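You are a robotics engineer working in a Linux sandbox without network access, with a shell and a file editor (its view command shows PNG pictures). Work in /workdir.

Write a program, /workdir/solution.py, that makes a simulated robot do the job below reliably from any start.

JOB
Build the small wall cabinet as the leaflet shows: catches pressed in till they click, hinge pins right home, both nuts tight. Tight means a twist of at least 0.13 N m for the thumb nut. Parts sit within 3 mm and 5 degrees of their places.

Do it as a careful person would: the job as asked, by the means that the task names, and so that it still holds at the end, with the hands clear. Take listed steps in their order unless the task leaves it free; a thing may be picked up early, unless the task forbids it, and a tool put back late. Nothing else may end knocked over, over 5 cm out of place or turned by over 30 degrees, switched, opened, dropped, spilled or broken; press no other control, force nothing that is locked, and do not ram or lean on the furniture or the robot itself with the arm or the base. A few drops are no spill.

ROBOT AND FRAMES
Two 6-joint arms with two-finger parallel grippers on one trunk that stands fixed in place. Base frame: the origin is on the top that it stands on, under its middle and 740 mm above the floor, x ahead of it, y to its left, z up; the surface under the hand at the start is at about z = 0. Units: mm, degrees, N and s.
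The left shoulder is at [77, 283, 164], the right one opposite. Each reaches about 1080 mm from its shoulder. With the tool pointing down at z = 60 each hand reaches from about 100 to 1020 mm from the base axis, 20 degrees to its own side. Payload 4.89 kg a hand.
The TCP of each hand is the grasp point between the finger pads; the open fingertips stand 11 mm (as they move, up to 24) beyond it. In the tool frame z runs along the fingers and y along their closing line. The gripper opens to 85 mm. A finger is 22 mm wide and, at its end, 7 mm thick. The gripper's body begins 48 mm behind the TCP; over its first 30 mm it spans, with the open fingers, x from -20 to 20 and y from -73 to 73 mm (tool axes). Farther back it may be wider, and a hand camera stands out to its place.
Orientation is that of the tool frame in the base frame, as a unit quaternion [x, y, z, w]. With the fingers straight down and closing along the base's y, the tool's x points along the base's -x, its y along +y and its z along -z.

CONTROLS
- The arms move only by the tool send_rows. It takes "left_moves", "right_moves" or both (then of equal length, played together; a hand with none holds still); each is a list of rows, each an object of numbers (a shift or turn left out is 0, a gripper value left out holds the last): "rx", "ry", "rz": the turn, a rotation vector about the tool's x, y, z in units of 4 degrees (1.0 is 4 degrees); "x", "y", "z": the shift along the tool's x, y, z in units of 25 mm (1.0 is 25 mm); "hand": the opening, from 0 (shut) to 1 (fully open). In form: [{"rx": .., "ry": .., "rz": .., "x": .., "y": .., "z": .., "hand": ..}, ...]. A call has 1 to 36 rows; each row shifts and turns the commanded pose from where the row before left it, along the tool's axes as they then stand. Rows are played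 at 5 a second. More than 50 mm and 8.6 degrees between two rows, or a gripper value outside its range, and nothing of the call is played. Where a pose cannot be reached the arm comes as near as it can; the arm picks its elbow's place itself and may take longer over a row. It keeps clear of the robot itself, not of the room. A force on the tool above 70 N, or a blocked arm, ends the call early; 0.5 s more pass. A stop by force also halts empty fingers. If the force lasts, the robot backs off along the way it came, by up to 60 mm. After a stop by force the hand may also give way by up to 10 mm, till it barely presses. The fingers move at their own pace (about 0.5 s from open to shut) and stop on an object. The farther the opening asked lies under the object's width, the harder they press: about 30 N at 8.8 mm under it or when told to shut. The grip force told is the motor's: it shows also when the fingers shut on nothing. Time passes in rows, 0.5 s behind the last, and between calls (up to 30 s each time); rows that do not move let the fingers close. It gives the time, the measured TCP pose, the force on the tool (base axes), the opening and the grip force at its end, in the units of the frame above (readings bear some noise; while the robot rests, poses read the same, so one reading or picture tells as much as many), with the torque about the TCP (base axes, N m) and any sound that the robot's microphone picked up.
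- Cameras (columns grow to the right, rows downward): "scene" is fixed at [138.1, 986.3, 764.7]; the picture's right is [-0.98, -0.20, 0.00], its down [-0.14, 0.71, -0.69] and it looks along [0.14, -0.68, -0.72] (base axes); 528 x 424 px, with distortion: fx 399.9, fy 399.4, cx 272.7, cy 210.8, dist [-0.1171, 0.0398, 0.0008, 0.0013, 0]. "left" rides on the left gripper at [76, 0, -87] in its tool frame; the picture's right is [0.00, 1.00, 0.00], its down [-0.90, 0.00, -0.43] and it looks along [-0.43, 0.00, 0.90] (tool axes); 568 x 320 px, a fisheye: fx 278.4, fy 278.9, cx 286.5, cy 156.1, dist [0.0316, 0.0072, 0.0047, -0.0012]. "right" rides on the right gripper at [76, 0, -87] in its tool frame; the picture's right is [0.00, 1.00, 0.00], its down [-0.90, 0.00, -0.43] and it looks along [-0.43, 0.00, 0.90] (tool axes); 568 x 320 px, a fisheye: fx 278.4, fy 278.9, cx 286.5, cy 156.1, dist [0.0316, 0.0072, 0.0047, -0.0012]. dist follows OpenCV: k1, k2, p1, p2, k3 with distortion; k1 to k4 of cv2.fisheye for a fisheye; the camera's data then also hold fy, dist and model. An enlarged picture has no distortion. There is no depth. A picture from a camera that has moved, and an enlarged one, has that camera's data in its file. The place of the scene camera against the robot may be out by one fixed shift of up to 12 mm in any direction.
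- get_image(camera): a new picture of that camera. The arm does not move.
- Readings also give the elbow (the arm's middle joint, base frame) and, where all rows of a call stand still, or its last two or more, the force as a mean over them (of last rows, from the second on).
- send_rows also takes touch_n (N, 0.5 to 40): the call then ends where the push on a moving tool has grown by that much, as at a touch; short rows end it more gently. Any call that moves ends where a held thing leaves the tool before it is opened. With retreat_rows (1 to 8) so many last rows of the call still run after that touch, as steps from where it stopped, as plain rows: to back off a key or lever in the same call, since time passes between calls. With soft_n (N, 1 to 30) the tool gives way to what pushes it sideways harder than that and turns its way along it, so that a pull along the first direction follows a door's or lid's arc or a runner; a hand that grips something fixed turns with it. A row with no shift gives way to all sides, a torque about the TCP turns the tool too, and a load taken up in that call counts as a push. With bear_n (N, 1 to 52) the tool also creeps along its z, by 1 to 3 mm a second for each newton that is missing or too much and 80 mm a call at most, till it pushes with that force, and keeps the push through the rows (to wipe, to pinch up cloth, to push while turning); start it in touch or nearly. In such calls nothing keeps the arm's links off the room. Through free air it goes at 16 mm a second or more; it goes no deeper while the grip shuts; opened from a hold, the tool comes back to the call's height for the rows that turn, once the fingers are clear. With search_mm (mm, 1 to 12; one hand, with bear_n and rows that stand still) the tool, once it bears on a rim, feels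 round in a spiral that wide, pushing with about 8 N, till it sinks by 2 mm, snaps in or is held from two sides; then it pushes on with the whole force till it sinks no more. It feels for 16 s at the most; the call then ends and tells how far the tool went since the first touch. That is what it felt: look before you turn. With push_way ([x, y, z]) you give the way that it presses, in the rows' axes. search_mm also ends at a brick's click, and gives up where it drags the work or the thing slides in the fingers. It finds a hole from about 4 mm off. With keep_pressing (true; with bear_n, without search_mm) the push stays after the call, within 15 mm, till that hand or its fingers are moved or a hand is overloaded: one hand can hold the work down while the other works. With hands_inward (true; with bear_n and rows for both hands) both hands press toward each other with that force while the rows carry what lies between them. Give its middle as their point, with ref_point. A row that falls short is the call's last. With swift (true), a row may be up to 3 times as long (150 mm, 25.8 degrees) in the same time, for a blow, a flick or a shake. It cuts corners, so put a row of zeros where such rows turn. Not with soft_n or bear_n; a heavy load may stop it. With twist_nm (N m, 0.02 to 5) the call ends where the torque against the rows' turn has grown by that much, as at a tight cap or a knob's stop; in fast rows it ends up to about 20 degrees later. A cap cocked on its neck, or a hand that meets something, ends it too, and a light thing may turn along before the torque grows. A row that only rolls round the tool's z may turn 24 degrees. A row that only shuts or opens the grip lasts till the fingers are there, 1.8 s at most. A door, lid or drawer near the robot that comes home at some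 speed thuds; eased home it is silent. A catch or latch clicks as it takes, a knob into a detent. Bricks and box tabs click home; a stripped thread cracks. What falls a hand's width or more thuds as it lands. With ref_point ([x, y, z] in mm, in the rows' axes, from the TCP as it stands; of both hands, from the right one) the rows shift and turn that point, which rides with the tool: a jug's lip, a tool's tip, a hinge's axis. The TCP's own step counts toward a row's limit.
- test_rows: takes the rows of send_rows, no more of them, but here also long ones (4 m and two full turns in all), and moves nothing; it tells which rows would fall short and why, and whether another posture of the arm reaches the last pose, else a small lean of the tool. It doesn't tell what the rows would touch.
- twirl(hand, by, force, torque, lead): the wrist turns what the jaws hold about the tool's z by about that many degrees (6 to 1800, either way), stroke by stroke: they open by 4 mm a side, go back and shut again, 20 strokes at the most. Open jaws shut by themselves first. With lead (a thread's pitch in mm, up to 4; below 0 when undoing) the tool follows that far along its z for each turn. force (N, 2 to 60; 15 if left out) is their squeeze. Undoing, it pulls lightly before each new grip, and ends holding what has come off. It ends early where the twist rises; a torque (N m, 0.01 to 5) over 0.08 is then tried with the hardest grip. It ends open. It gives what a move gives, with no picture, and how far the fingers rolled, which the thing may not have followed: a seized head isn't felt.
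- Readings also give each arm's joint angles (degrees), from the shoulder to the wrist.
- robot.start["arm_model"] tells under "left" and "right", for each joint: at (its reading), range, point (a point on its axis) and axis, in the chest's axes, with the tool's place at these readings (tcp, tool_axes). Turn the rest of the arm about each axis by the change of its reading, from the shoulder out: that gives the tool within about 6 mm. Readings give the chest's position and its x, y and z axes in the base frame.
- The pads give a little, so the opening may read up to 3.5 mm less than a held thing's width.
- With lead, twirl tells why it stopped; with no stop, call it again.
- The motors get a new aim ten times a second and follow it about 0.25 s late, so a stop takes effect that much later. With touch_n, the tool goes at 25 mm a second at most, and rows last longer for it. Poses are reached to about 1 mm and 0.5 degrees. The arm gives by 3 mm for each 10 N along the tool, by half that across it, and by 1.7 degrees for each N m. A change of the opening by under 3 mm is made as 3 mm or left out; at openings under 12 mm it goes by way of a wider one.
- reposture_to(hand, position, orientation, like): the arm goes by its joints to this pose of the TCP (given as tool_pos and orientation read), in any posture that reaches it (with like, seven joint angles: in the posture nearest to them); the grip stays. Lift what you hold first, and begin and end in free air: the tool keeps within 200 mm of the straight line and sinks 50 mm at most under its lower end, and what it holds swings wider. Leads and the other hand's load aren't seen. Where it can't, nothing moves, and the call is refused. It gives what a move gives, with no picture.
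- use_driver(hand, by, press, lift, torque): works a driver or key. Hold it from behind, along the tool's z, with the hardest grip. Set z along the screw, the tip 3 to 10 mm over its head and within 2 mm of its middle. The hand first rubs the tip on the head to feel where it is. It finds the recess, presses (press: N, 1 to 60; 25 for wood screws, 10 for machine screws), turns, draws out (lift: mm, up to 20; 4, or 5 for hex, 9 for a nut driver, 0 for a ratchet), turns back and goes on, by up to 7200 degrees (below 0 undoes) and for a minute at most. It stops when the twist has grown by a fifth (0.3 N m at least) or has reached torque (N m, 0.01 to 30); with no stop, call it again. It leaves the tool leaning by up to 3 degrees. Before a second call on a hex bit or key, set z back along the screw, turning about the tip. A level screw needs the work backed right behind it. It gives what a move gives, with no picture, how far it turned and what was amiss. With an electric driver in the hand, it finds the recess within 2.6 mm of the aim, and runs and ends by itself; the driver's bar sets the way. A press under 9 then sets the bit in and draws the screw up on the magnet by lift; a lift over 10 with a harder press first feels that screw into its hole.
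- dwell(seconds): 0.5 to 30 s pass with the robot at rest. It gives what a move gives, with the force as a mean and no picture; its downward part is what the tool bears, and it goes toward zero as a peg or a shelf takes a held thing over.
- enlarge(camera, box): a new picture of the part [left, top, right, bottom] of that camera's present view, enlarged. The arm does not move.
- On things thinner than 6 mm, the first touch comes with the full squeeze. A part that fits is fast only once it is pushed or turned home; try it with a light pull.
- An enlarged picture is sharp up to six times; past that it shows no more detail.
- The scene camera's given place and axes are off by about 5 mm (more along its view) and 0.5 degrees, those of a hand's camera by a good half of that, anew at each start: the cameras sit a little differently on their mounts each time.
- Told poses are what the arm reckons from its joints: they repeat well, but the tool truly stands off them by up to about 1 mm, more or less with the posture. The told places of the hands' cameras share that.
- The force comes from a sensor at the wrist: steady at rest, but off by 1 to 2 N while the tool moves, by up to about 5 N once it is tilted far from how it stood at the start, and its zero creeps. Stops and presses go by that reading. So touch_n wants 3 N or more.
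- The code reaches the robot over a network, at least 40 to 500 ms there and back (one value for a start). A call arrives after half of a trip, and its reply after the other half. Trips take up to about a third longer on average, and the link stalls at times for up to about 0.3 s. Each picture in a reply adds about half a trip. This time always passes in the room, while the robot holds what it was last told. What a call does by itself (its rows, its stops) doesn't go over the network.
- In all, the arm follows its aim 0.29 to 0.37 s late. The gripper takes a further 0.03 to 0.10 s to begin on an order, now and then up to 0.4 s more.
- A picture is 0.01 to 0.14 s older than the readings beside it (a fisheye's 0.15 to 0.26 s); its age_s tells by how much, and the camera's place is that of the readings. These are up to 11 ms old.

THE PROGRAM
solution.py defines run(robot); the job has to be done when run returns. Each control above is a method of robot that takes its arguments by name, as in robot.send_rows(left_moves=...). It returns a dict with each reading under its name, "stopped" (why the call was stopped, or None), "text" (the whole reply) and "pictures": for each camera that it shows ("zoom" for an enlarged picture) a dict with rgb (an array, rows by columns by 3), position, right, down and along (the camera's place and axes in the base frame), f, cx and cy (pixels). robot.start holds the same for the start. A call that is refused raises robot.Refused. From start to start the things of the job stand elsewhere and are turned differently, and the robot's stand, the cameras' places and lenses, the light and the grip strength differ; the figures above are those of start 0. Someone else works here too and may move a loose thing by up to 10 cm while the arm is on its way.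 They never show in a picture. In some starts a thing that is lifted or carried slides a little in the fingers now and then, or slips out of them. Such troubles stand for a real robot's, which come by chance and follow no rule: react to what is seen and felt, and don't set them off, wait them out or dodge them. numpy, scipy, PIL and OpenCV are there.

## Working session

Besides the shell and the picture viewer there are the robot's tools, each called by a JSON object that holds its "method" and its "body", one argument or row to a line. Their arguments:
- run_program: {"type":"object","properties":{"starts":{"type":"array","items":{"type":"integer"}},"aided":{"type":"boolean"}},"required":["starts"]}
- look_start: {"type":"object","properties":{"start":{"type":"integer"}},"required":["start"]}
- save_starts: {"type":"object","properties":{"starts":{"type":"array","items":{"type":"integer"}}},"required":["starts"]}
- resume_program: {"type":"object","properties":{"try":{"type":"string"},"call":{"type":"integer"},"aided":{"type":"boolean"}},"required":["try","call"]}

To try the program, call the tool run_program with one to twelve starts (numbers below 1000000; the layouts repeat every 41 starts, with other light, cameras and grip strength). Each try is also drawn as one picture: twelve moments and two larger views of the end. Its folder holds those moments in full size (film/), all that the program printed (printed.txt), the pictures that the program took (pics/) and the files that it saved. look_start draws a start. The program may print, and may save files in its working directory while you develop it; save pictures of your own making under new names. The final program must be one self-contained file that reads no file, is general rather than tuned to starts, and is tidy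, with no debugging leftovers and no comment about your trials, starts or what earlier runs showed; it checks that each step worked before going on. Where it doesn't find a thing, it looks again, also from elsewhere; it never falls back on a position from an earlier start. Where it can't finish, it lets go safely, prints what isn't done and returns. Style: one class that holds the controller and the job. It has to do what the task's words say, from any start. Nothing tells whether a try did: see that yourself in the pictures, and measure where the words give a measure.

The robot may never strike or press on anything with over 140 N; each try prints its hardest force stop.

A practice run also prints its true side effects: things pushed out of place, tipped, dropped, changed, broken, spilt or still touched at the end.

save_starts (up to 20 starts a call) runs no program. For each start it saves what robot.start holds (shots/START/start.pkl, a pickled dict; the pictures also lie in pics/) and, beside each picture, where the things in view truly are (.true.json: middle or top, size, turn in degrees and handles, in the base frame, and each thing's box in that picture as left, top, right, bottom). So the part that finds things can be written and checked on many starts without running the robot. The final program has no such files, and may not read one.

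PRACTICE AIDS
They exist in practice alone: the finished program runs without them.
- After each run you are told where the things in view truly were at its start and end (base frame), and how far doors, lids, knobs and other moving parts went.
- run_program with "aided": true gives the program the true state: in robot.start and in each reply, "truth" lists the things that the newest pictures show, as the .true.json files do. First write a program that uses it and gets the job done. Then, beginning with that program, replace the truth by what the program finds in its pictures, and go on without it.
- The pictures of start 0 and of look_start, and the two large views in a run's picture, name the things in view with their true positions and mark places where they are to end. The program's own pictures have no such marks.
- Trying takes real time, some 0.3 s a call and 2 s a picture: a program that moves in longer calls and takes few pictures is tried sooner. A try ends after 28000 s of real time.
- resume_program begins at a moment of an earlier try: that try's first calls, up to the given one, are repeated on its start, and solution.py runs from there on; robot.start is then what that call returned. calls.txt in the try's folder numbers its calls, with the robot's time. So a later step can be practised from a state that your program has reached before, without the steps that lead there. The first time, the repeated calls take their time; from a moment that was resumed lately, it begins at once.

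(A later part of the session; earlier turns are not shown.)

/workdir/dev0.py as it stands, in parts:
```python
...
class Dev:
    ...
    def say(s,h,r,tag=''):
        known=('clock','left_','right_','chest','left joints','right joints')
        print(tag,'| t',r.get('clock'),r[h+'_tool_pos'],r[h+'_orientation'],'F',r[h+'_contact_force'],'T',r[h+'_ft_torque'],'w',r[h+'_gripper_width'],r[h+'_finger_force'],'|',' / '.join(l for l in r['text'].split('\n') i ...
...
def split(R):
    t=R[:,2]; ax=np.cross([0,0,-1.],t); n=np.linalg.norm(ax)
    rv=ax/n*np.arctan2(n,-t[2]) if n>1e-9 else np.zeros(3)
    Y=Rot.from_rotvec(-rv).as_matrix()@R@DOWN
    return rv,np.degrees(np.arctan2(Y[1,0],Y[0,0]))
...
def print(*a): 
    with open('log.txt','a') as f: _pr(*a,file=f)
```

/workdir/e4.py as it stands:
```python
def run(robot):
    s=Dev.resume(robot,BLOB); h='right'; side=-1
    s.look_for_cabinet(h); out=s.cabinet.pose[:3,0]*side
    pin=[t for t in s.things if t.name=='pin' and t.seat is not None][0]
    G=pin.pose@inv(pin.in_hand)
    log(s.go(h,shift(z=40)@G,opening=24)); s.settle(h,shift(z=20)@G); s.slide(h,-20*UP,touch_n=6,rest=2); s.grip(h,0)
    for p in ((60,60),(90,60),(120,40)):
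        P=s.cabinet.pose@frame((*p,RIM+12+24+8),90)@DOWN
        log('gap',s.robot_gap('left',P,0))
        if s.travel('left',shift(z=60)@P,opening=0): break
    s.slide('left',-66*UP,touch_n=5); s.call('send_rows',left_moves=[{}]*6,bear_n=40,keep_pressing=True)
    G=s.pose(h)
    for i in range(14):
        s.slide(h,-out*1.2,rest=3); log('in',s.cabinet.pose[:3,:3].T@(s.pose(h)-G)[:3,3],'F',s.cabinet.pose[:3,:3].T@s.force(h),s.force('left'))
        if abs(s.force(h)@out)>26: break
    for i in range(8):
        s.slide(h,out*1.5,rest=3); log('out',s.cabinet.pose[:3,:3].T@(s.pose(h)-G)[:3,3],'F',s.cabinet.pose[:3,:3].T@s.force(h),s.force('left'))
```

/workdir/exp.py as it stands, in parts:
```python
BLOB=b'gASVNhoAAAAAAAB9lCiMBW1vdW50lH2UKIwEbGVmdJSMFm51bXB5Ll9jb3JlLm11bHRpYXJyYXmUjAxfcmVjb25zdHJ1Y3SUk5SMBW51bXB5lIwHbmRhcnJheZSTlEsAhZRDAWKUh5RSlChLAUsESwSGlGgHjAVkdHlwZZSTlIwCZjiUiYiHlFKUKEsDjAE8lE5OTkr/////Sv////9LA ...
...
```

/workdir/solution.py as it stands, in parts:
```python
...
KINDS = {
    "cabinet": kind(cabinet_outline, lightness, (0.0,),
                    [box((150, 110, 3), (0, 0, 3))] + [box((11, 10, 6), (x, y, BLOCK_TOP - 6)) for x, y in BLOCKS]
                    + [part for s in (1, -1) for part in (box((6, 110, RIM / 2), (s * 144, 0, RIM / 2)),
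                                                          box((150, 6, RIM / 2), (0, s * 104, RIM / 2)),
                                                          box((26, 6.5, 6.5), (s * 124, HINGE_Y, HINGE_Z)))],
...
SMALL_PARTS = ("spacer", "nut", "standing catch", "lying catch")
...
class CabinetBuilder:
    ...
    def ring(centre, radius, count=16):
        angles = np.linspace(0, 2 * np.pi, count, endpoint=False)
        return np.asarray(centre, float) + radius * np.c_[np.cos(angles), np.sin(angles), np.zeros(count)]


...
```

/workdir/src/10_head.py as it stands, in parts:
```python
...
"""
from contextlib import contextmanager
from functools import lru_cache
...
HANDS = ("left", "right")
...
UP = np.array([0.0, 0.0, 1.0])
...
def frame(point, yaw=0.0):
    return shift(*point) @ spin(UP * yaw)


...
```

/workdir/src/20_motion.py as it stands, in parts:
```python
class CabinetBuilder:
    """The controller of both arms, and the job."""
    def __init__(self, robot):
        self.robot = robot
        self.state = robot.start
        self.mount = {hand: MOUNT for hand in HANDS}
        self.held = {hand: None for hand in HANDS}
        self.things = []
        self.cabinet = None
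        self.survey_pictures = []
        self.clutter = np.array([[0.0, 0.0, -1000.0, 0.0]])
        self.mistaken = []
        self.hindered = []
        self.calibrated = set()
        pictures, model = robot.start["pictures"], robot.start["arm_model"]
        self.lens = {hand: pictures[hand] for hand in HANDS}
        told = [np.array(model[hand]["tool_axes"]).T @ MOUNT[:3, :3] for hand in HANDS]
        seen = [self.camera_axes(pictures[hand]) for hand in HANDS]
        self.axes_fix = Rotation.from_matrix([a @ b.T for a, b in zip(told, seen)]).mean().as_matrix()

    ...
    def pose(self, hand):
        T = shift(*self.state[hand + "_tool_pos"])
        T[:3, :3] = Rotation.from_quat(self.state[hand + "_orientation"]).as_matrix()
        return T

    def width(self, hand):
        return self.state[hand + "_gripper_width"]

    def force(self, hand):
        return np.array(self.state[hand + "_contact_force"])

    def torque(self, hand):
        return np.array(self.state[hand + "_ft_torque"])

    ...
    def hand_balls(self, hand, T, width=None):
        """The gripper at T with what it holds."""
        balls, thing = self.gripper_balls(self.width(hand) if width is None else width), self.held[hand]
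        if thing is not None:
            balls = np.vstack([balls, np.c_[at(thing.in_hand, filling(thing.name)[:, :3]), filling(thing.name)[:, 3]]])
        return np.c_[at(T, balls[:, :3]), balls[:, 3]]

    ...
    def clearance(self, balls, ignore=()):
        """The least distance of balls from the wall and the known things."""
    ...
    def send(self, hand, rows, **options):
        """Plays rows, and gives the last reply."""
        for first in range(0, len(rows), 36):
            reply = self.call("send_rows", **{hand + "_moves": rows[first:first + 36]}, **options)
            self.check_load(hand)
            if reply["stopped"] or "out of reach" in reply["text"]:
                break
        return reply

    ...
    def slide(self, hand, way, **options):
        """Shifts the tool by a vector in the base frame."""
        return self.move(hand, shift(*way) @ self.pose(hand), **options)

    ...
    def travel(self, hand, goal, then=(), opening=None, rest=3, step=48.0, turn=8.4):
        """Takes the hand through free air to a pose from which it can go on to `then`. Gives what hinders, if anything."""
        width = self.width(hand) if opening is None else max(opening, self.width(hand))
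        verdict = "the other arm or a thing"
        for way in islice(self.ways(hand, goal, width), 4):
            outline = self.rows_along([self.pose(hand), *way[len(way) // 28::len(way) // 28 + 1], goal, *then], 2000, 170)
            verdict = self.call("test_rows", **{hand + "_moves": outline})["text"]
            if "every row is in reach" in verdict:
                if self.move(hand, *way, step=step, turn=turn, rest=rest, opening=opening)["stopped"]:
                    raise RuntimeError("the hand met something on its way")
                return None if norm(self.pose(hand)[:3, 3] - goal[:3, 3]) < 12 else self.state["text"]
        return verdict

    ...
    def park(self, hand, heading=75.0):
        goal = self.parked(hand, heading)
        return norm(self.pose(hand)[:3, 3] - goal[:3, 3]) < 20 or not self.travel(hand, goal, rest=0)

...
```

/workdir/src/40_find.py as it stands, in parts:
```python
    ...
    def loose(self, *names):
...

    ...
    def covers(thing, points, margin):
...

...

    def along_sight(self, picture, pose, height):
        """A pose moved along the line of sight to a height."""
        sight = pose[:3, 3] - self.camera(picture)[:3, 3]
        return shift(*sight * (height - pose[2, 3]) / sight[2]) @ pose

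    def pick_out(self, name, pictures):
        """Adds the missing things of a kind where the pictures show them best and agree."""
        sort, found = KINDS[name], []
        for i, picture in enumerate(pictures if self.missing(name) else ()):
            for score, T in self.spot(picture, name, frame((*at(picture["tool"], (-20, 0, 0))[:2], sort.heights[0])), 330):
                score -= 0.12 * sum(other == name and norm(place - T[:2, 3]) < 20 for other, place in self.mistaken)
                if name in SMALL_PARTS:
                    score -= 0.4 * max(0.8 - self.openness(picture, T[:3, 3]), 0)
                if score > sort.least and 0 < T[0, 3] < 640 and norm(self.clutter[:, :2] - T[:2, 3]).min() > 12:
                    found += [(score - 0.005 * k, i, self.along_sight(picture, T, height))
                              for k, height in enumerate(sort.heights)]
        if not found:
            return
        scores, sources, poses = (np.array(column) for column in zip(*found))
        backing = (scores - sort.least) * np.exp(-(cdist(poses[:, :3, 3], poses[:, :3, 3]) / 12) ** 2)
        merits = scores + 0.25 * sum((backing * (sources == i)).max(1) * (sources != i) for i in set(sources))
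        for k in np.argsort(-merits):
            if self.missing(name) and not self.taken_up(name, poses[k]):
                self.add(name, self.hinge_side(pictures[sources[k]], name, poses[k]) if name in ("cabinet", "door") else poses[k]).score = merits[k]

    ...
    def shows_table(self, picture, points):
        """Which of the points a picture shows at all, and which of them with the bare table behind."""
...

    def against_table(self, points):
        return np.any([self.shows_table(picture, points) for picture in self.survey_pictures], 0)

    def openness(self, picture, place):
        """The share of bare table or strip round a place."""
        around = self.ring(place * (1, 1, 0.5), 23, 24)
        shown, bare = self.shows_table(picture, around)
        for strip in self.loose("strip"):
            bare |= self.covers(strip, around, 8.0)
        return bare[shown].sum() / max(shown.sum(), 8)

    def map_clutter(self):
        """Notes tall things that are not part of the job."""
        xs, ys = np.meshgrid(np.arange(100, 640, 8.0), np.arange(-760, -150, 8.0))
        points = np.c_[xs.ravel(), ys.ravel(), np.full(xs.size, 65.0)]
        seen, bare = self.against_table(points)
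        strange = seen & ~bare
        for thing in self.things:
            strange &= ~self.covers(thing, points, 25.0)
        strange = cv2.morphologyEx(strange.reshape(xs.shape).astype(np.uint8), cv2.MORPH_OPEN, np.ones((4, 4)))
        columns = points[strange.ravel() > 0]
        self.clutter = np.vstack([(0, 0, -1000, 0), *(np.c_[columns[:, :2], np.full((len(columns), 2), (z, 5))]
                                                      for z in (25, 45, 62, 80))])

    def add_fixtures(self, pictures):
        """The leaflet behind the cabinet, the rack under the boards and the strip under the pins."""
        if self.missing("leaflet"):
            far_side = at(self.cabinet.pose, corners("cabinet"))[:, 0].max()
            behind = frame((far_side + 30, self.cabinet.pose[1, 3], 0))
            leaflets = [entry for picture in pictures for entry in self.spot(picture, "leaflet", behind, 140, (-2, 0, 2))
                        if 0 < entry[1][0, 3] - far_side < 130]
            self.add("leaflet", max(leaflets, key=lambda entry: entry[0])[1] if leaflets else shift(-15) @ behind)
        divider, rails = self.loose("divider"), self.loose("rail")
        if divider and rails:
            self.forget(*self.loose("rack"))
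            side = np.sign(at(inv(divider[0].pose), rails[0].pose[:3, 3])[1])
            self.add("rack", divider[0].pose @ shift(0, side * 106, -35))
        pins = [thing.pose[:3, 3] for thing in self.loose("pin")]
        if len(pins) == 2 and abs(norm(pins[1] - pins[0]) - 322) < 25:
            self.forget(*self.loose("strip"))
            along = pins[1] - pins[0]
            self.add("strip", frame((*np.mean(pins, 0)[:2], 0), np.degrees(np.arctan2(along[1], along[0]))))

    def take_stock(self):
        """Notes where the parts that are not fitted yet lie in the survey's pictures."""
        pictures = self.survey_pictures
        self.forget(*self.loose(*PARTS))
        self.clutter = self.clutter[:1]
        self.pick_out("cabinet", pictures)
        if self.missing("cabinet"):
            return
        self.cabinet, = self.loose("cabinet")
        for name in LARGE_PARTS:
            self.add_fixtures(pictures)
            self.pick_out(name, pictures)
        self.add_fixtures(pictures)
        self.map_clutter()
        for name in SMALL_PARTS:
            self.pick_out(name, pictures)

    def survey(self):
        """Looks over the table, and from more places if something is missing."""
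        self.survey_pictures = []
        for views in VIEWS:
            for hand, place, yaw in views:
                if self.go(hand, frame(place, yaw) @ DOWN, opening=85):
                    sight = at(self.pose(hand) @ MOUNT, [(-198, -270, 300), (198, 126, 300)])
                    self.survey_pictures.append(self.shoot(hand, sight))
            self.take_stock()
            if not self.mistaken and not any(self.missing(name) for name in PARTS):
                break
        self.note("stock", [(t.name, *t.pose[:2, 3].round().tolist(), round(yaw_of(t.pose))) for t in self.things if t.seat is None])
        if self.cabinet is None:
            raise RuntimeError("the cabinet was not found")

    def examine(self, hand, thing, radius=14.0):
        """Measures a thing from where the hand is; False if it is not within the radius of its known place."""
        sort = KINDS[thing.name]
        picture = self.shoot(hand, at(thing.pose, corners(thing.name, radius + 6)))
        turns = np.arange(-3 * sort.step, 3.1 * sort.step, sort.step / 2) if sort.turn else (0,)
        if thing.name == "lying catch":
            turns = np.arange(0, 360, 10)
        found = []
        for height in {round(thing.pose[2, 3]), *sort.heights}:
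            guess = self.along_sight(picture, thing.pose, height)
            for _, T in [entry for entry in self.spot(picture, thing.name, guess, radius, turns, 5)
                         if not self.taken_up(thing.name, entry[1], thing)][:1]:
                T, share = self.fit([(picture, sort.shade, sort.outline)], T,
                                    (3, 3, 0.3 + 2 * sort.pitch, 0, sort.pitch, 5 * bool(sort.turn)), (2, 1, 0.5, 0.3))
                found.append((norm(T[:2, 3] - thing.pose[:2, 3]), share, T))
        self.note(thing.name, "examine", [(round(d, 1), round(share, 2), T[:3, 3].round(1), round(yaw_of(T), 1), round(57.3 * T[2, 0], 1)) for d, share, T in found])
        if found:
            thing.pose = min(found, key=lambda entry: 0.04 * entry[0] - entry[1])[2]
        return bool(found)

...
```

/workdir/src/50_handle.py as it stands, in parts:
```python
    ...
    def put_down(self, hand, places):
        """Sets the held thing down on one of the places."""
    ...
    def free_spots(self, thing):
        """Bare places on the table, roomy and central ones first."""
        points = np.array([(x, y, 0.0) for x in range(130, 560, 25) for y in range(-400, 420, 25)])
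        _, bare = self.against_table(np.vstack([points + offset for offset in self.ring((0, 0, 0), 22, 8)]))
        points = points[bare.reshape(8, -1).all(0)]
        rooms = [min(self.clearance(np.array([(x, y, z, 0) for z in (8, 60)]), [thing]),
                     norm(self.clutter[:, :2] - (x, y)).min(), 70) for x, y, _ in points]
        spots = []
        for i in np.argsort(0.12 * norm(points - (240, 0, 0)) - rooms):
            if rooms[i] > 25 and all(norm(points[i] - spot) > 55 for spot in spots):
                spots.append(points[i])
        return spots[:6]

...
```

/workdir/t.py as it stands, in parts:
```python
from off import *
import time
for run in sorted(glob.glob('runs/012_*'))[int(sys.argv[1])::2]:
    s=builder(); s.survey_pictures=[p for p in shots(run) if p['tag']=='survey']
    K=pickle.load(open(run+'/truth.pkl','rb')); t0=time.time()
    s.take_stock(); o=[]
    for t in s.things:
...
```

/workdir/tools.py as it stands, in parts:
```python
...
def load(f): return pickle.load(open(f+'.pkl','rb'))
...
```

```bash
cd /workdir && python3 - <<'EOF'
p='src/40_find.py'; s=open(p).read()
s=s.replace('''    def along_sight(self''','''    def heights(self, name, pose):
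        """The heights at which a thing may rest at a place."""
        heights = KINDS[name].heights
        if name in SMALL_PARTS and self.loose("strip"):
            return [max(heights) if self.covers(self.loose("strip")[0], pose[:3, 3], 3.0) else min(heights)]
        return heights

    def along_sight(self''')
s=s.replace("for k, height in enumerate(sort.heights)]","for k, height in enumerate(self.heights(name, T))]")
s=s.replace("for height in {round(thing.pose[2, 3]), *sort.heights}:","for height in self.heights(thing.name, thing.pose):")
s=s.replace(" else poses[k]).score = merits[k]"," else poses[k])")
old=s[s.index('    def against_table('):s.index('    def openness(')]
s=s.replace(old,'')
old=s[s.index('    def map_clutter('):s.index('    def add_fixtures(')]
s=s.replace(old,'''    def map_table(self, pictures):
        """Notes the bare places on the table, and tall things that are not part of the job."""
        def against_table(points):
            return np.any([self.shows_table(picture, points) for picture in pictures], 0)

        points = np.array([(x, y, 0.0) for x in range(130, 560, 25) for y in range(-400, 420, 25)])
        self.bare_places = points[np.all([against_table(points + offset)[1] for offset in self.ring((0, 0, 0), 22, 8)], 0)]
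        xs, ys = np.meshgrid(np.arange(100, 640, 8.0), np.arange(-760, -150, 8.0))
        points = np.c_[xs.ravel(), ys.ravel(), np.full(xs.size, 65.0)]
        seen, bare = against_table(points)
        strange = seen & ~bare
        for thing in self.things:
            strange &= ~self.covers(thing, points, 25.0)
        strange = cv2.morphologyEx(strange.reshape(xs.shape).astype(np.uint8), cv2.MORPH_OPEN, np.ones((4, 4)))
        columns = points[strange.ravel() > 0]
        self.clutter = np.vstack([(0, 0, -1000, 0), *(np.c_[columns[:, :2], np.full((len(columns), 2), (z, 5))]
                                                      for z in (25, 45, 62, 80))])

''')
s=s.replace('''    def take_stock(self):
        """Notes where the parts that are not fitted yet lie in the survey's pictures."""
        pictures = self.survey_pictures
''','''    def take_stock(self, pictures):
        """Notes where the parts that are not fitted yet lie."""
''').replace("self.map_clutter()","self.map_table(pictures)")
s=s.replace("        self.survey_pictures = []\n        for views","        pictures = []\n        for views").replace("self.survey_pictures.append(","pictures.append(").replace("self.take_stock()","self.take_stock(pictures)")
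s=s.replace("if not self.mistaken and not any(","if len(self.mistaken) < 2 and not any(")
open(p,'w').write(s)
p='src/50_handle.py'; s=open(p).read()
old=s[s.index('        points = np.array([(x, y, 0.0) for x in range(130'):s.index('        rooms = [min(self.clearance(np.array')]
s=s.replace(old,'        points = self.bare_places\n')
open(p,'w').write(s)
p='src/20_motion.py'; s=open(p).read()
s=s.replace("        self.survey_pictures = []\n","        self.bare_places = np.zeros((0, 3))\n")
open(p,'w').write(s)
p='t.py'; s=open(p).read()
s=s.replace("s.take_stock()","s.take_stock(s.survey_pictures)")
open(p,'w').write(s)
EOF
cat > src/70_run.py <<'EOF'

    def withdraw(self):
        """Lifts both hands off whatever they are near."""
        for hand in HANDS:
            lowest = min(ball[2] - ball[3] for ball in self.hand_balls(hand, self.pose(hand)))
            if lowest < 150:
                self.slide(hand, UP * (160 - lowest), step=20, rest=2)

    def attempt(self, label, step, arguments):
        """Does a step, trying again after a setback; False if it cannot be done."""
        for _ in range(4):
            try:
                step(*arguments)
                return True
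            except (RuntimeError, self.robot.Refused) as setback:
                print(label + ":", setback)
                self.note("SETBACK", label, setback)
            with suppress(RuntimeError, self.robot.Refused):
                self.withdraw()
        return False

    def let_go(self, hand):
        """Sets down what the hand holds, if anything, and takes the hand out of the way."""
        thing = self.held[hand]
        if thing is not None:
            self.put_down(hand, [frame(spot + UP * min(KINDS[thing.name].heights), yaw)
                                 for spot in self.free_spots(thing) for yaw in range(0, 360, 90)])
        self.park(hand)

    def run(self):
        steps = self.steps()
        for label, step, arguments in steps:
            if not self.attempt(label, step, arguments):
                print("Not done:", ", ".join([label] + [later for later, _, _ in steps]))
                break
        else:
            print("The cabinet is built.")
        for hand in HANDS:
            self.attempt("clearing the " + hand + " hand", self.let_go, (hand,))
EOF
cat > src/90_main.py <<'EOF'


def run(robot):
    CabinetBuilder(robot).run()
EOF
sed -i 's/^from contextlib import contextmanager/from contextlib import contextmanager, suppress/' src/10_head.py
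cat > dev.py <<'EOF'

import pickle, time, traceback, base64, zlib
np.set_printoptions(precision=2, suppress=True, linewidth=200)
def log(*a):
    with open('log.txt','a') as f: print(*a,file=f)
def brief(r):
    known=('clock','left_','right_','chest','left joints','right joints')
    return ' / '.join(l for l in r['text'].split('\n') if not l.startswith(known))
class Stop(BaseException): pass
class Dev(CabinetBuilder):
    LAST=None; SKIP=()
    def __init__(s,robot):
        s.truth=robot.start.get('truth') or []; s.ncall=0; s.tag=''; s.done=[]
        super().__init__(robot)
    def call(s,name,**k):
        try: r=super().call(name,**k)
        except s.robot.Refused as e: log('  #%d REFUSED'%s.ncall,name,e); raise
        s.ncall+=1
        if r.get('truth'): s.truth=r['truth']
        b=brief(r)
        if name in('send_rows','twirl','reposture_to','dwell') and (b or set(k)-{'left_moves','right_moves','seconds'}):
            h=k.get('hand') or ('left' if 'left_moves' in k else 'right')
            log('  #%d %.0fs'%(s.ncall,r['clock']),name[:5],h[0],' '.join('%s=%s'%(a,v) for a,v in k.items() if 'moves' not in a and a!='hand'),r[h+'_tool_pos'],'F',r[h+'_contact_force'],'T',r[h+'_ft_torque'],'w',r[h+'_gripper_width'],'|',b.replace('the commanded pose now lies on the row\'s line, as far along as the tool got','').replace('the force on the tool changed by as much as was asked','touch'))
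        if name=='test_rows' and b!='every row is in reach': log('  #%d test'%s.ncall,b[:200])
        return r
    def shoot(s,hand,points):
        p=super().shoot(hand,points)
        q=dict(p,rgb=None,free=np.packbits(p['free']),mount=s.mount[hand],truth=s.truth,tag=s.tag,call=s.ncall,things=[(t.name,t.pose,t.seat,t.in_hand,t is s.held[hand]) for t in s.things]); p['call']=s.ncall
        pickle.dump(q,open('p%03d.pkl'%s.ncall,'wb'))
        return p
    def note(s,*w): log('#%d'%s.ncall,*w)
    def save(s,tag):
        d={k:v for k,v in s.__dict__.items() if k not in('robot','state','truth')}; d['lens']={h:dict(v,rgb=np.zeros((320,568,0))) for h,v in d['lens'].items()}
        pickle.dump(d,open('state_%s.pkl'%tag.replace(' ','_'),'wb')); log('== %s at call %d, %.0f s, cpu %.0f'%(tag,s.ncall,s.state['clock'],time.process_time()))
    @classmethod
    def resume(cls,robot,blob):
        s=cls(robot) if 'arm_model' in robot.start and 'left' in robot.start.get('pictures',{}) else cls.__new__(cls)
        s.robot=robot; s.state=robot.start; s.truth=[]
        s.__dict__.update(pickle.loads(zlib.decompress(base64.b64decode(blob))))
        return s
    def attempt(s,label,step,arguments):
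        if label in s.done or label in s.SKIP: return True
        s.tag=label; s.call('dwell',seconds=0.5); s.save(label)
        ok=super().attempt(label,step,arguments); s.done.append(label)
        if label==s.LAST: s.call('dwell',seconds=0.5); s.save('last'); raise Stop
        return ok
def play(s):
    try: s.run()
    except Stop: pass
    except Exception: log(traceback.format_exc()[-900:]); print('CRASH',s.tag)
    log('== end %.0f s, cpu %.0f'%(s.state['clock'],time.process_time()))
EOF
cat > mkexp.py <<'EOF'
"""mkexp.py LAST|- [state.pkl|-] [extra.py] : builds a dev solution.py that stops after step LAST, optionally resumed"""
import sys,pickle,base64,subprocess,zlib
a=sys.argv[1:]+['-']*3
t='\nDev.LAST=%r\n'%a[0]
if a[2]!='-': t+=open(a[2]).read()
if a[1]!='-':
    t+='BLOB=%r\ndef run(robot): play(Dev.resume(robot,BLOB))\n'%base64.b64encode(zlib.compress(open(a[1],'rb').read()))
    print('resume at call',pickle.load(open(a[1],'rb'))['ncall'])
else: t+='def run(robot): play(Dev(robot))\n'
open('exp.py','w').write(t); subprocess.run(['./build.sh','exp.py'])
EOF
python3 mkexp.py "rail 3"; python3 -m pyflakes solution.py 2>/dev/null | head; python3 -c "import pyflakes" ; cat runs/016_start12/calls.txt | head -8
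```

```text
1 0.3 s test_rows
2 3.4 s send_rows
3 3.6 s enlarge
4 4.6 s test_rows
5 6.9 s send_rows
6 7.2 s enlarge
7 7.7 s test_rows
8 9.4 s send_rows
Traceback (most recent call last):
  File "<string>", line 1, in <module>
    import pyflakes
ModuleNotFoundError: No module named 'pyflakes'
```

{"method": "run_program", "body": {
  "starts": [2,5,9,11,12,13,17,20]
}}

```text
start 2: the program ran to its end; ended at 163 s after 128 calls; force stops 0; side effects: none; picture: runs/019_start2/film.png
truly, at the start (base frame, mm): small cabinet middle [411.0, 345.0, 46.0], turned -90.0 degrees; slotted shelf middle [417.0, 78.0, 42.0], turned 9.0 degrees; slotted shelf middle [422.0, 43.0, 42.0], turned 9.0 degrees; long divider middle [412.0, 113.0, 35.0], turned 9.0 degrees; guard rail middle [428.0, 8.0, 22.0], turned -81.0 degrees; guard rail middle [433.0, -26.0, 22.0], turned -81.0 degrees; guard rail middle [438.0, -61.0, 22.0], turned -81.0 degrees; small cabinet door middle [307.0, 731.0, 51.0], turned -174.0 degrees; hinge pin middle [215.0, 533.0, 24.0], turned 15.0 degrees; spacer middle [362.0, 535.0, 10.0], turned 68.0 degrees; hinge pin middle [215.0, 211.0, 24.0], turned 165.0 degrees; spacer middle [324.0, 565.0, 10.0], turned -141.0 degrees; pull bar middle [187.0, 29.0, 4.0], turned 94.0 degrees; magnet catch middle [215.0, 390.0, 12.0], turned -90.0 degrees; thumb nut middle [156.0, 490.0, 9.0], turned 170.0 degrees; magnet catch middle [263.0, 408.0, 7.0], turned -102.0 degrees
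truly, at the end (base frame, mm): small cabinet middle [411.0, 345.0, 46.0], turned -90.0 degrees; slotted shelf middle [417.0, 78.0, 42.0], turned 9.0 degrees; slotted shelf middle [422.0, 43.0, 42.0], turned 9.0 degrees; long divider middle [412.0, 113.0, 35.0], turned 9.0 degrees; guard rail middle [428.0, 8.0, 22.0], turned -81.0 degrees; guard rail middle [433.0, -26.0, 22.0], turned -81.0 degrees; guard rail middle [438.0, -61.0, 22.0], turned -81.0 degrees; small cabinet door middle [307.0, 731.0, 51.0], turned -174.0 degrees; hinge pin middle [215.0, 533.0, 24.0], turned 15.0 degrees; spacer middle [362.0, 535.0, 10.0], turned 68.0 degrees; hinge pin middle [215.0, 211.0, 24.0], turned 165.0 degrees; spacer middle [324.0, 565.0, 10.0], turned -141.0 degrees; pull bar middle [187.0, 29.0, 4.0], turned 94.0 degrees; magnet catch middle [505.0, 232.0, 73.0], turned 150.0 degrees; thumb nut middle [156.0, 490.0, 9.0], turned 170.0 degrees; magnet catch middle [263.0, 408.0, 7.0], turned -102.0 degrees
catch 2: no hand can take the lying catch
catch 2: no hand can take the lying catch
catch 2: no hand can take the lying catch
catch 2: no hand can take the lying catch
Not done: catch 2, shelf 1, shelf 2, divider, rail 1, rail 2, rail 3, door, hinge pin 1, hinge pin 2, spacer 1, spacer 2, pull bar, nut 1, nut 2

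start 5: the program ran to its end; ended at 912 s after 562 calls; force stops 0; side effects: none; picture: runs/019_start5/film.png
truly, at the start (base frame, mm): small cabinet middle [362.0, 91.0, 46.0], turned 4.0 degrees; slotted shelf middle [315.0, -105.0, 42.0], turned 0.0 degrees; slotted shelf middle [315.0, -140.0, 42.0], turned 0.0 degrees; long divider middle [315.0, -70.0, 35.0], turned 0.0 degrees; guard rail middle [315.0, -175.0, 22.0], turned -90.0 degrees; guard rail middle [315.0, -210.0, 22.0], turned -90.0 degrees; guard rail middle [315.0, -245.0, 22.0], turned -90.0 degrees; small cabinet door middle [415.0, 540.0, 51.0], turned 172.0 degrees; hinge pin middle [165.0, 333.0, 24.0], turned 15.0 degrees; hinge pin middle [165.0, 11.0, 24.0], turned 165.0 degrees; pull bar middle [273.0, -329.0, 4.0], turned -167.0 degrees; magnet catch middle [60.0, 222.0, 7.0], turned 75.0 degrees; thumb nut middle [316.0, 320.0, 9.0], turned 3.0 degrees; magnet catch middle [118.0, 189.0, 7.0], turned 76.0 degrees; thumb nut middle [116.0, 43.0, 9.0], turned 36.0 degrees; leaflet middle [634.0, 160.0, 133.0], turned -90.0 degrees
truly, at the end (base frame, mm): small cabinet middle [345.0, 92.0, 46.0], turned 4.0 degrees; slotted shelf middle [299.0, 96.0, 42.0], turned 94.0 degrees; slotted shelf middle [391.0, 102.0, 42.0], turned -86.0 degrees; long divider middle [345.0, 99.0, 35.0], turned 4.0 degrees; guard rail middle [313.0, -174.0, 22.0], turned -91.0 degrees; guard rail middle [313.0, -209.0, 22.0], turned -91.0 degrees; guard rail middle [313.0, -244.0, 22.0], turned -91.0 degrees; small cabinet door middle [415.0, 540.0, 51.0], turned 172.0 degrees; hinge pin middle [165.0, 333.0, 24.0], turned 15.0 degrees; hinge pin middle [165.0, 11.0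, 24.0], turned 165.0 degrees; pull bar middle [273.0, -329.0, 4.0], turned -167.0 degrees; thumb nut middle [316.0, 320.0, 9.0], turned 3.0 degrees; magnet catch middle [452.0, 195.0, 73.0], turned 65.0 degrees; thumb nut middle [116.0, 43.0, 9.0], turned 36.0 degrees; red jam jar middle [290.0, -605.0, 40.0], turned -90.0 degrees; red jam jar middle [382.0, -605.0, 40.0], turned -90.0 degrees
catch 2: no hand can bring the lying catch
catch 2: no hand can take the standing catch
shelf 1: the shelf did not go in
rail 1: the grip missed the rail
rail 1: the grip missed the rail
rail 1: the grip missed the rail
rail 1: no hand can take the rail
Not done: rail 1, rail 2, rail 3, door, hinge pin 1, hinge pin 2, spacer 1, spacer 2, pull bar, nut 1, nut 2

start 9: the program ran to its end; ended at 940 s after 433 calls; force stops 0; side effects: none; picture: runs/019_start9/film.png
truly, at the start (base frame, mm): small cabinet middle [409.0, 181.0, 46.0], turned -91.0 degrees; slotted shelf middle [410.0, -74.0, 42.0], turned 5.0 degrees; slotted shelf middle [413.0, -109.0, 42.0], turned 5.0 degrees; long divider middle [407.0, -39.0, 35.0], turned 5.0 degrees; guard rail middle [417.0, -144.0, 22.0], turned -85.0 degrees; guard rail middle [420.0, -179.0, 22.0], turned -85.0 degrees; guard rail middle [423.0, -214.0, 22.0], turned -85.0 degrees; small cabinet door middle [435.0, 562.0, 51.0], turned -170.0 degrees; hinge pin middle [206.0, 365.0, 24.0], turned 15.0 degrees; spacer middle [130.0, 142.0, 10.0], turned -134.0 degrees; hinge pin middle [204.0, 44.0, 24.0], turned 164.0 degrees; spacer middle [256.0, 39.0, 10.0], turned 155.0 degrees; pull bar middle [314.0, -342.0, 4.0], turned 19.0 degrees; magnet catch middle [205.0, 222.0, 12.0], turned -90.0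 degrees; thumb nut middle [131.0, 247.0, 9.0], turned -122.0 degrees; magnet catch middle [103.0, 70.0, 7.0], turned -138.0 degrees
truly, at the end (base frame, mm): small cabinet middle [409.0, 181.0, 46.0], turned -91.0 degrees; slotted shelf middle [417.0, 227.0, 42.0], turned -1.0 degrees; slotted shelf middle [415.0, 135.0, 42.0], turned -1.0 degrees; long divider middle [410.0, -81.0, 25.0], turned 5.0 degrees; guard rail middle [417.0, -144.0, 22.0], turned -85.0 degrees; guard rail middle [420.0, -179.0, 22.0], turned -85.0 degrees; guard rail middle [423.0, -214.0, 22.0], turned -85.0 degrees; small cabinet door middle [435.0, 562.0, 51.0], turned -170.0 degrees; hinge pin middle [204.0, 44.0, 24.0], turned 165.0 degrees; pull bar middle [314.0, -342.0, 4.0], turned 19.0 degrees; thumb nut middle [131.0, 247.0, 9.0], turned -122.0 degrees; thumb nut middle [87.0, 152.0, 9.0], turned -21.0 degrees; glass lid middle [248.0, -975.0, 7.0], turned -90.0 degrees; red jam jar middle [340.0, -605.0, 40.0], turned -90.0 degrees; red jam jar middle [432.0, -605.0, 40.0], turned -90.0 degrees; glass lid middle [248.0, -605.0, 7.0], turned -90.0 degrees
catch 2: the lying catch slipped out of the fingers
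catch 2: the standing catch was not where it had been seen
divider: the divider slipped out of the fingers
divider: the divider was not where it had been seen
divider: the divider was not where it had been seen
divider: the divider was not where it had been seen
Not done: divider, rail 1, rail 2, rail 3, door, hinge pin 1, hinge pin 2, spacer 1, spacer 2, pull bar, nut 1, nut 2

start 11: the program ran to its end; ended at 694 s after 321 calls; force stops 0; side effects: none; picture: runs/019_start11/film.png
truly, at the start (base frame, mm): small cabinet middle [414.0, 231.0, 46.0], turned -91.0 degrees; slotted shelf middle [420.0, -18.0, 42.0], turned 5.0 degrees; slotted shelf middle [423.0, -53.0, 42.0], turned 5.0 degrees; long divider middle [416.0, 17.0, 35.0], turned 5.0 degrees; guard rail middle [426.0, -88.0, 22.0], turned -85.0 degrees; guard rail middle [429.0, -123.0, 22.0], turned -85.0 degrees; guard rail middle [432.0, -158.0, 22.0], turned -85.0 degrees; small cabinet door middle [416.0, 650.0, 51.0], turned 167.0 degrees; hinge pin middle [216.0, 434.0, 24.0], turned 17.0 degrees; spacer middle [79.0, 251.0, 10.0], turned 159.0 degrees; hinge pin middle [223.0, 113.0, 24.0], turned 166.0 degrees; spacer middle [94.0, 94.0, 10.0], turned -148.0 degrees; pull bar middle [472.0, -220.0, 9.0], turned 160.0 degrees; magnet catch middle [130.0, 280.0, 7.0], turned -145.0 degrees; thumb nut middle [191.0, 539.0, 9.0], turned 148.0 degrees; magnet catch middle [129.0, 227.0, 7.0], turned -35.0 degrees
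truly, at the end (base frame, mm): small cabinet middle [413.0, 231.0, 46.0], turned -91.0 degrees; slotted shelf middle [419.0, 185.0, 42.0], turned -1.0 degrees; slotted shelf middle [421.0, 277.0, 42.0], turned -1.0 degrees; long divider middle [420.0, 230.0, 35.0], turned 89.0 degrees; guard rail middle [426.0, -88.0, 22.0], turned -85.0 degrees; guard rail middle [429.0, -123.0, 22.0], turned -85.0 degrees; guard rail middle [422.0, 339.0, 74.0], turned -91.0 degrees; small cabinet door middle [416.0, 650.0, 51.0], turned 167.0 degrees; hinge pin middle [216.0, 434.0, 24.0], turned 17.0 degrees; spacer middle [79.0, 251.0, 10.0], turned 159.0 degrees; hinge pin middle [223.0, 113.0, 24.0], turned 166.0 degrees; spacer middle [94.0, 94.0, 10.0], turned -148.0 degrees; pull bar middle [472.0, -220.0, 9.0], turned 160.0 degrees; magnet catch middle [510.0, 304.0, 73.0], turned -153.0 degrees; thumb nut middle [191.0, 539.0, 9.0], turned 148.0 degrees; magnet catch middle [505.0, 116.0, 73.0], turned -154.0 degrees
rail 2: the grip missed the rail
rail 2: the grip missed the rail
rail 2: no hand can take the rail
rail 2: no hand can take the rail
Not done: rail 2, rail 3, door, hinge pin 1, hinge pin 2, spacer 1, spacer 2, pull bar, nut 1, nut 2

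start 12: the program ran to its end; ended at 470 s after 250 calls; force stops 0; side effects: none; picture: runs/019_start12/film.png
truly, at the start (base frame, mm): small cabinet middle [408.0, 117.0, 46.0], turned -88.0 degrees; slotted shelf middle [345.0, -192.0, 42.0], turned 20.0 degrees; slotted shelf middle [358.0, -225.0, 42.0], turned 20.0 degrees; long divider middle [333.0, -160.0, 35.0], turned 20.0 degrees; guard rail middle [370.0, -258.0, 22.0], turned -70.0 degrees; guard rail middle [382.0, -291.0, 22.0], turned -70.0 degrees; guard rail middle [394.0, -324.0, 22.0], turned -70.0 degrees; small cabinet door middle [447.0, 510.0, 51.0], turned -160.0 degrees; hinge pin middle [231.0, 285.0, 24.0], turned 17.0 degrees; spacer middle [358.0, 303.0, 10.0], turned 82.0 degrees; hinge pin middle [244.0, -36.0, 24.0], turned 167.0 degrees; spacer middle [168.0, 144.0, 10.0], turned 2.0 degrees; pull bar middle [406.0, -356.0, 22.0], turned 20.0 degrees; magnet catch middle [237.0, 143.0, 12.0], turned -88.0 degrees; thumb nut middle [108.0, 239.0, 9.0], turned 78.0 degrees; magnet catch middle [150.0, 202.0, 7.0], turned 47.0 degrees
truly, at the end (base frame, mm): small cabinet middle [407.0, 117.0, 46.0], turned -88.0 degrees; slotted shelf middle [412.0, 163.0, 42.0], turned 2.0 degrees; slotted shelf middle [415.0, 71.0, 42.0], turned 2.0 degrees; long divider middle [413.0, 116.0, 35.0], turned -88.0 degrees; guard rail middle [370.0, -258.0, 22.0], turned -70.0 degrees; guard rail middle [410.0, 224.0, 74.0], turned -88.0 degrees; guard rail middle [394.0, -324.0, 22.0], turned -70.0 degrees; small cabinet door middle [447.0, 510.0, 51.0], turned -160.0 degrees; hinge pin middle [231.0, 285.0, 24.0], turned 17.0 degrees; spacer middle [358.0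, 303.0, 10.0], turned 82.0 degrees; hinge pin middle [244.0, -36.0, 24.0], turned 167.0 degrees; spacer middle [168.0, 144.0, 10.0], turned 2.0 degrees; pull bar middle [406.0, -356.0, 22.0], turned 20.0 degrees; magnet catch middle [505.0, 6.0, 73.0], turned -86.0 degrees; thumb nut middle [108.0, 239.0, 9.0], turned 78.0 degrees; magnet catch middle [499.0, 194.0, 73.0], turned -70.0 degrees
rail 1: the grip missed the rail
rail 1: the grip missed the rail
rail 2: no hand can take the rail
rail 2: no hand can take the rail
rail 2: no hand can take the rail
rail 2: no hand can take the rail
Not done: rail 2, rail 3, door, hinge pin 1, hinge pin 2, spacer 1, spacer 2, pull bar, nut 1, nut 2

start 13: the program ran to its end; ended at 621 s after 286 calls; force stops 0; side effects: none; picture: runs/019_start13/film.png
truly, at the start (base frame, mm): small cabinet middle [424.0, 134.0, 46.0], turned -78.0 degrees; slotted shelf middle [418.0, -130.0, 42.0], turned 6.0 degrees; slotted shelf middle [422.0, -165.0, 42.0], turned 6.0 degrees; long divider middle [415.0, -95.0, 35.0], turned 6.0 degrees; guard rail middle [426.0, -200.0, 22.0], turned -84.0 degrees; guard rail middle [430.0, -235.0, 22.0], turned -84.0 degrees; guard rail middle [434.0, -269.0, 22.0], turned -84.0 degrees; small cabinet door middle [344.0, 537.0, 51.0], turned -166.0 degrees; hinge pin middle [227.0, 330.0, 24.0], turned 16.0 degrees; spacer middle [176.0, 82.0, 10.0], turned -30.0 degrees; hinge pin middle [228.0, 9.0, 24.0], turned 165.0 degrees; spacer middle [71.0, 123.0, 10.0], turned 151.0 degrees; pull bar middle [356.0, -355.0, 4.0], turned 0.0 degrees; magnet catch middle [107.0, 196.0, 7.0], turned -68.0 degrees; thumb nut middle [172.0, 335.0, 9.0], turned -16.0 degrees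; magnet catch middle [169.0, 211.0, 7.0], turned -29.0 degrees
truly, at the end (base frame, mm): small cabinet middle [423.0, 134.0, 46.0], turned -78.0 degrees; slotted shelf middle [420.0, 181.0, 42.0], turned 12.0 degrees; slotted shelf middle [439.0, 90.0, 42.0], turned 12.0 degrees; long divider middle [430.0, 135.0, 35.0], turned -78.0 degrees; guard rail middle [426.0, -200.0, 22.0], turned -84.0 degrees; guard rail middle [430.0, -235.0, 22.0], turned -84.0 degrees; guard rail middle [434.0, -269.0, 22.0], turned -84.0 degrees; small cabinet door middle [344.0, 537.0, 51.0], turned -166.0 degrees; hinge pin middle [227.0, 330.0, 24.0], turned 16.0 degrees; spacer middle [176.0, 82.0, 10.0], turned -30.0 degrees; hinge pin middle [228.0, 9.0, 24.0], turned 165.0 degrees; spacer middle [71.0, 123.0, 10.0], turned 151.0 degrees; pull bar middle [356.0, -355.0, 4.0], turned 0.0 degrees; magnet catch middle [500.0, 227.0, 73.0], turned 72.0 degrees; thumb nut middle [172.0, 335.0, 9.0], turned -16.0 degrees; magnet catch middle [539.0, 43.0, 73.0], turned 103.0 degrees
rail 1: the grip missed the rail
rail 1: the grip missed the rail
rail 1: the grip missed the rail
rail 1: no hand can take the rail
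Not done: rail 1, rail 2, rail 3, door, hinge pin 1, hinge pin 2, spacer 1, spacer 2, pull bar, nut 1, nut 2

start 17: the program ran to its end; ended at 142 s after 92 calls; force stops 0; side effects: none; picture: runs/019_start17/film.png
truly, at the start (base frame, mm): small cabinet middle [437.0, 191.0, 46.0], turned -91.0 degrees; slotted shelf middle [407.0, -57.0, 42.0], turned -6.0 degrees; slotted shelf middle [404.0, -92.0, 42.0], turned -6.0 degrees; long divider middle [411.0, -23.0, 35.0], turned -6.0 degrees; guard rail middle [400.0, -127.0, 22.0], turned -96.0 degrees; guard rail middle [396.0, -162.0, 22.0], turned -96.0 degrees; guard rail middle [392.0, -197.0, 22.0], turned -96.0 degrees; small cabinet door middle [388.0, 534.0, 51.0], turned 173.0 degrees; hinge pin middle [215.0, 333.0, 24.0], turned 15.0 degrees; spacer middle [137.0, 143.0, 10.0], turned -150.0 degrees; hinge pin middle [215.0, 11.0, 24.0], turned 165.0 degrees; spacer middle [219.0, -134.0, 10.0], turned 80.0 degrees; pull bar middle [438.0, -267.0, 4.0], turned -4.0 degrees; magnet catch middle [148.0, 374.0, 7.0], turned -147.0 degrees; thumb nut middle [133.0, 192.0, 9.0], turned -165.0 degrees; magnet catch middle [215.0, 154.0, 12.0], turned -90.0 degrees
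truly, at the end (base frame, mm): small cabinet middle [437.0, 191.0, 46.0], turned -91.0 degrees; slotted shelf middle [407.0, -57.0, 42.0], turned -6.0 degrees; slotted shelf middle [404.0, -92.0, 42.0], turned -6.0 degrees; long divider middle [411.0, -23.0, 35.0], turned -6.0 degrees; guard rail middle [400.0, -127.0, 22.0], turned -96.0 degrees; guard rail middle [396.0, -162.0, 22.0], turned -96.0 degrees; guard rail middle [392.0, -197.0, 22.0], turned -96.0 degrees; small cabinet door middle [388.0, 534.0, 51.0], turned 173.0 degrees; hinge pin middle [215.0, 333.0, 24.0], turned 15.0 degrees; spacer middle [137.0, 143.0, 10.0], turned -150.0 degrees; hinge pin middle [215.0, 11.0, 24.0], turned 165.0 degrees; spacer middle [219.0, -134.0, 10.0], turned 80.0 degrees; pull bar middle [438.0, -267.0, 4.0], turned -4.0 degrees; magnet catch middle [148.0, 374.0, 7.0], turned -147.0 degrees; thumb nut middle [133.0, 192.0, 9.0], turned -165.0 degrees; magnet catch middle [529.0, 76.0, 73.0], turned -106.0 degrees
catch 2: no hand can take the lying catch
catch 2: no hand can take the lying catch
catch 2: no hand can take the lying catch
catch 2: no hand can take the lying catch
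Not done: catch 2, shelf 1, shelf 2, divider, rail 1, rail 2, rail 3, door, hinge pin 1, hinge pin 2, spacer 1, spacer 2, pull bar, nut 1, nut 2

start 20: the program ran to its end; ended at 440 s after 252 calls; force stops 0; side effects: none; picture: runs/019_start20/film.png
truly, at the start (base frame, mm): small cabinet middle [413.0, 197.0, 46.0], turned -74.0 degrees; slotted shelf middle [444.0, -131.0, 42.0], turned 9.0 degrees; slotted shelf middle [449.0, -165.0, 42.0], turned 9.0 degrees; long divider middle [438.0, -96.0, 35.0], turned 9.0 degrees; guard rail middle [455.0, -200.0, 22.0], turned -81.0 degrees; guard rail middle [460.0, -235.0, 22.0], turned -81.0 degrees; guard rail middle [466.0, -269.0, 22.0], turned -81.0 degrees; small cabinet door middle [321.0, 521.0, 51.0], turned -175.0 degrees; hinge pin middle [215.0, 333.0, 24.0], turned 15.0 degrees; spacer middle [175.0, 268.0, 10.0], turned -157.0 degrees; hinge pin middle [215.0, 11.0, 24.0], turned 165.0 degrees; spacer middle [451.0, -42.0, 10.0], turned 171.0 degrees; pull bar middle [471.0, -304.0, 22.0], turned 9.0 degrees; magnet catch middle [215.0, 190.0, 12.0], turned -90.0 degrees; thumb nut middle [128.0, 233.0, 9.0], turned 90.0 degrees; magnet catch middle [131.0, 30.0, 7.0], turned 42.0 degrees
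truly, at the end (base frame, mm): small cabinet middle [418.0, 200.0, 46.0], turned -72.0 degrees; slotted shelf middle [410.0, 246.0, 42.0], turned 18.0 degrees; slotted shelf middle [438.0, 158.0, 42.0], turned 18.0 degrees; long divider middle [424.0, 202.0, 35.0], turned -72.0 degrees; guard rail middle [455.0, -200.0, 22.0], turned -81.0 degrees; guard rail middle [460.0, -235.0, 22.0], turned -81.0 degrees; guard rail middle [466.0, -269.0, 22.0], turned -81.0 degrees; small cabinet door middle [321.0, 521.0, 51.0], turned -175.0 degrees; hinge pin middle [215.0, 333.0, 24.0], turned 15.0 degrees; spacer middle [175.0, 268.0, 10.0], turned -157.0 degrees; hinge pin middle [215.0, 11.0, 24.0], turned 165.0 degrees; spacer middle [451.0, -42.0, 10.0], turned 171.0 degrees; pull bar middle [471.0, -304.0, 22.0], turned 9.0 degrees; magnet catch middle [542.0, 122.0, 73.0], turned -87.0 degrees; thumb nut middle [128.0, 233.0, 9.0], turned 90.0 degrees; magnet catch middle [485.0, 301.0, 73.0], turned -177.0 degrees
rail 1: the grip missed the rail
rail 1: the grip missed the rail
rail 1: the grip missed the rail
rail 1: no hand can take the rail
Not done: rail 1, rail 2, rail 3, door, hinge pin 1, hinge pin 2, spacer 1, spacer 2, pull bar, nut 1, nut 2
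```

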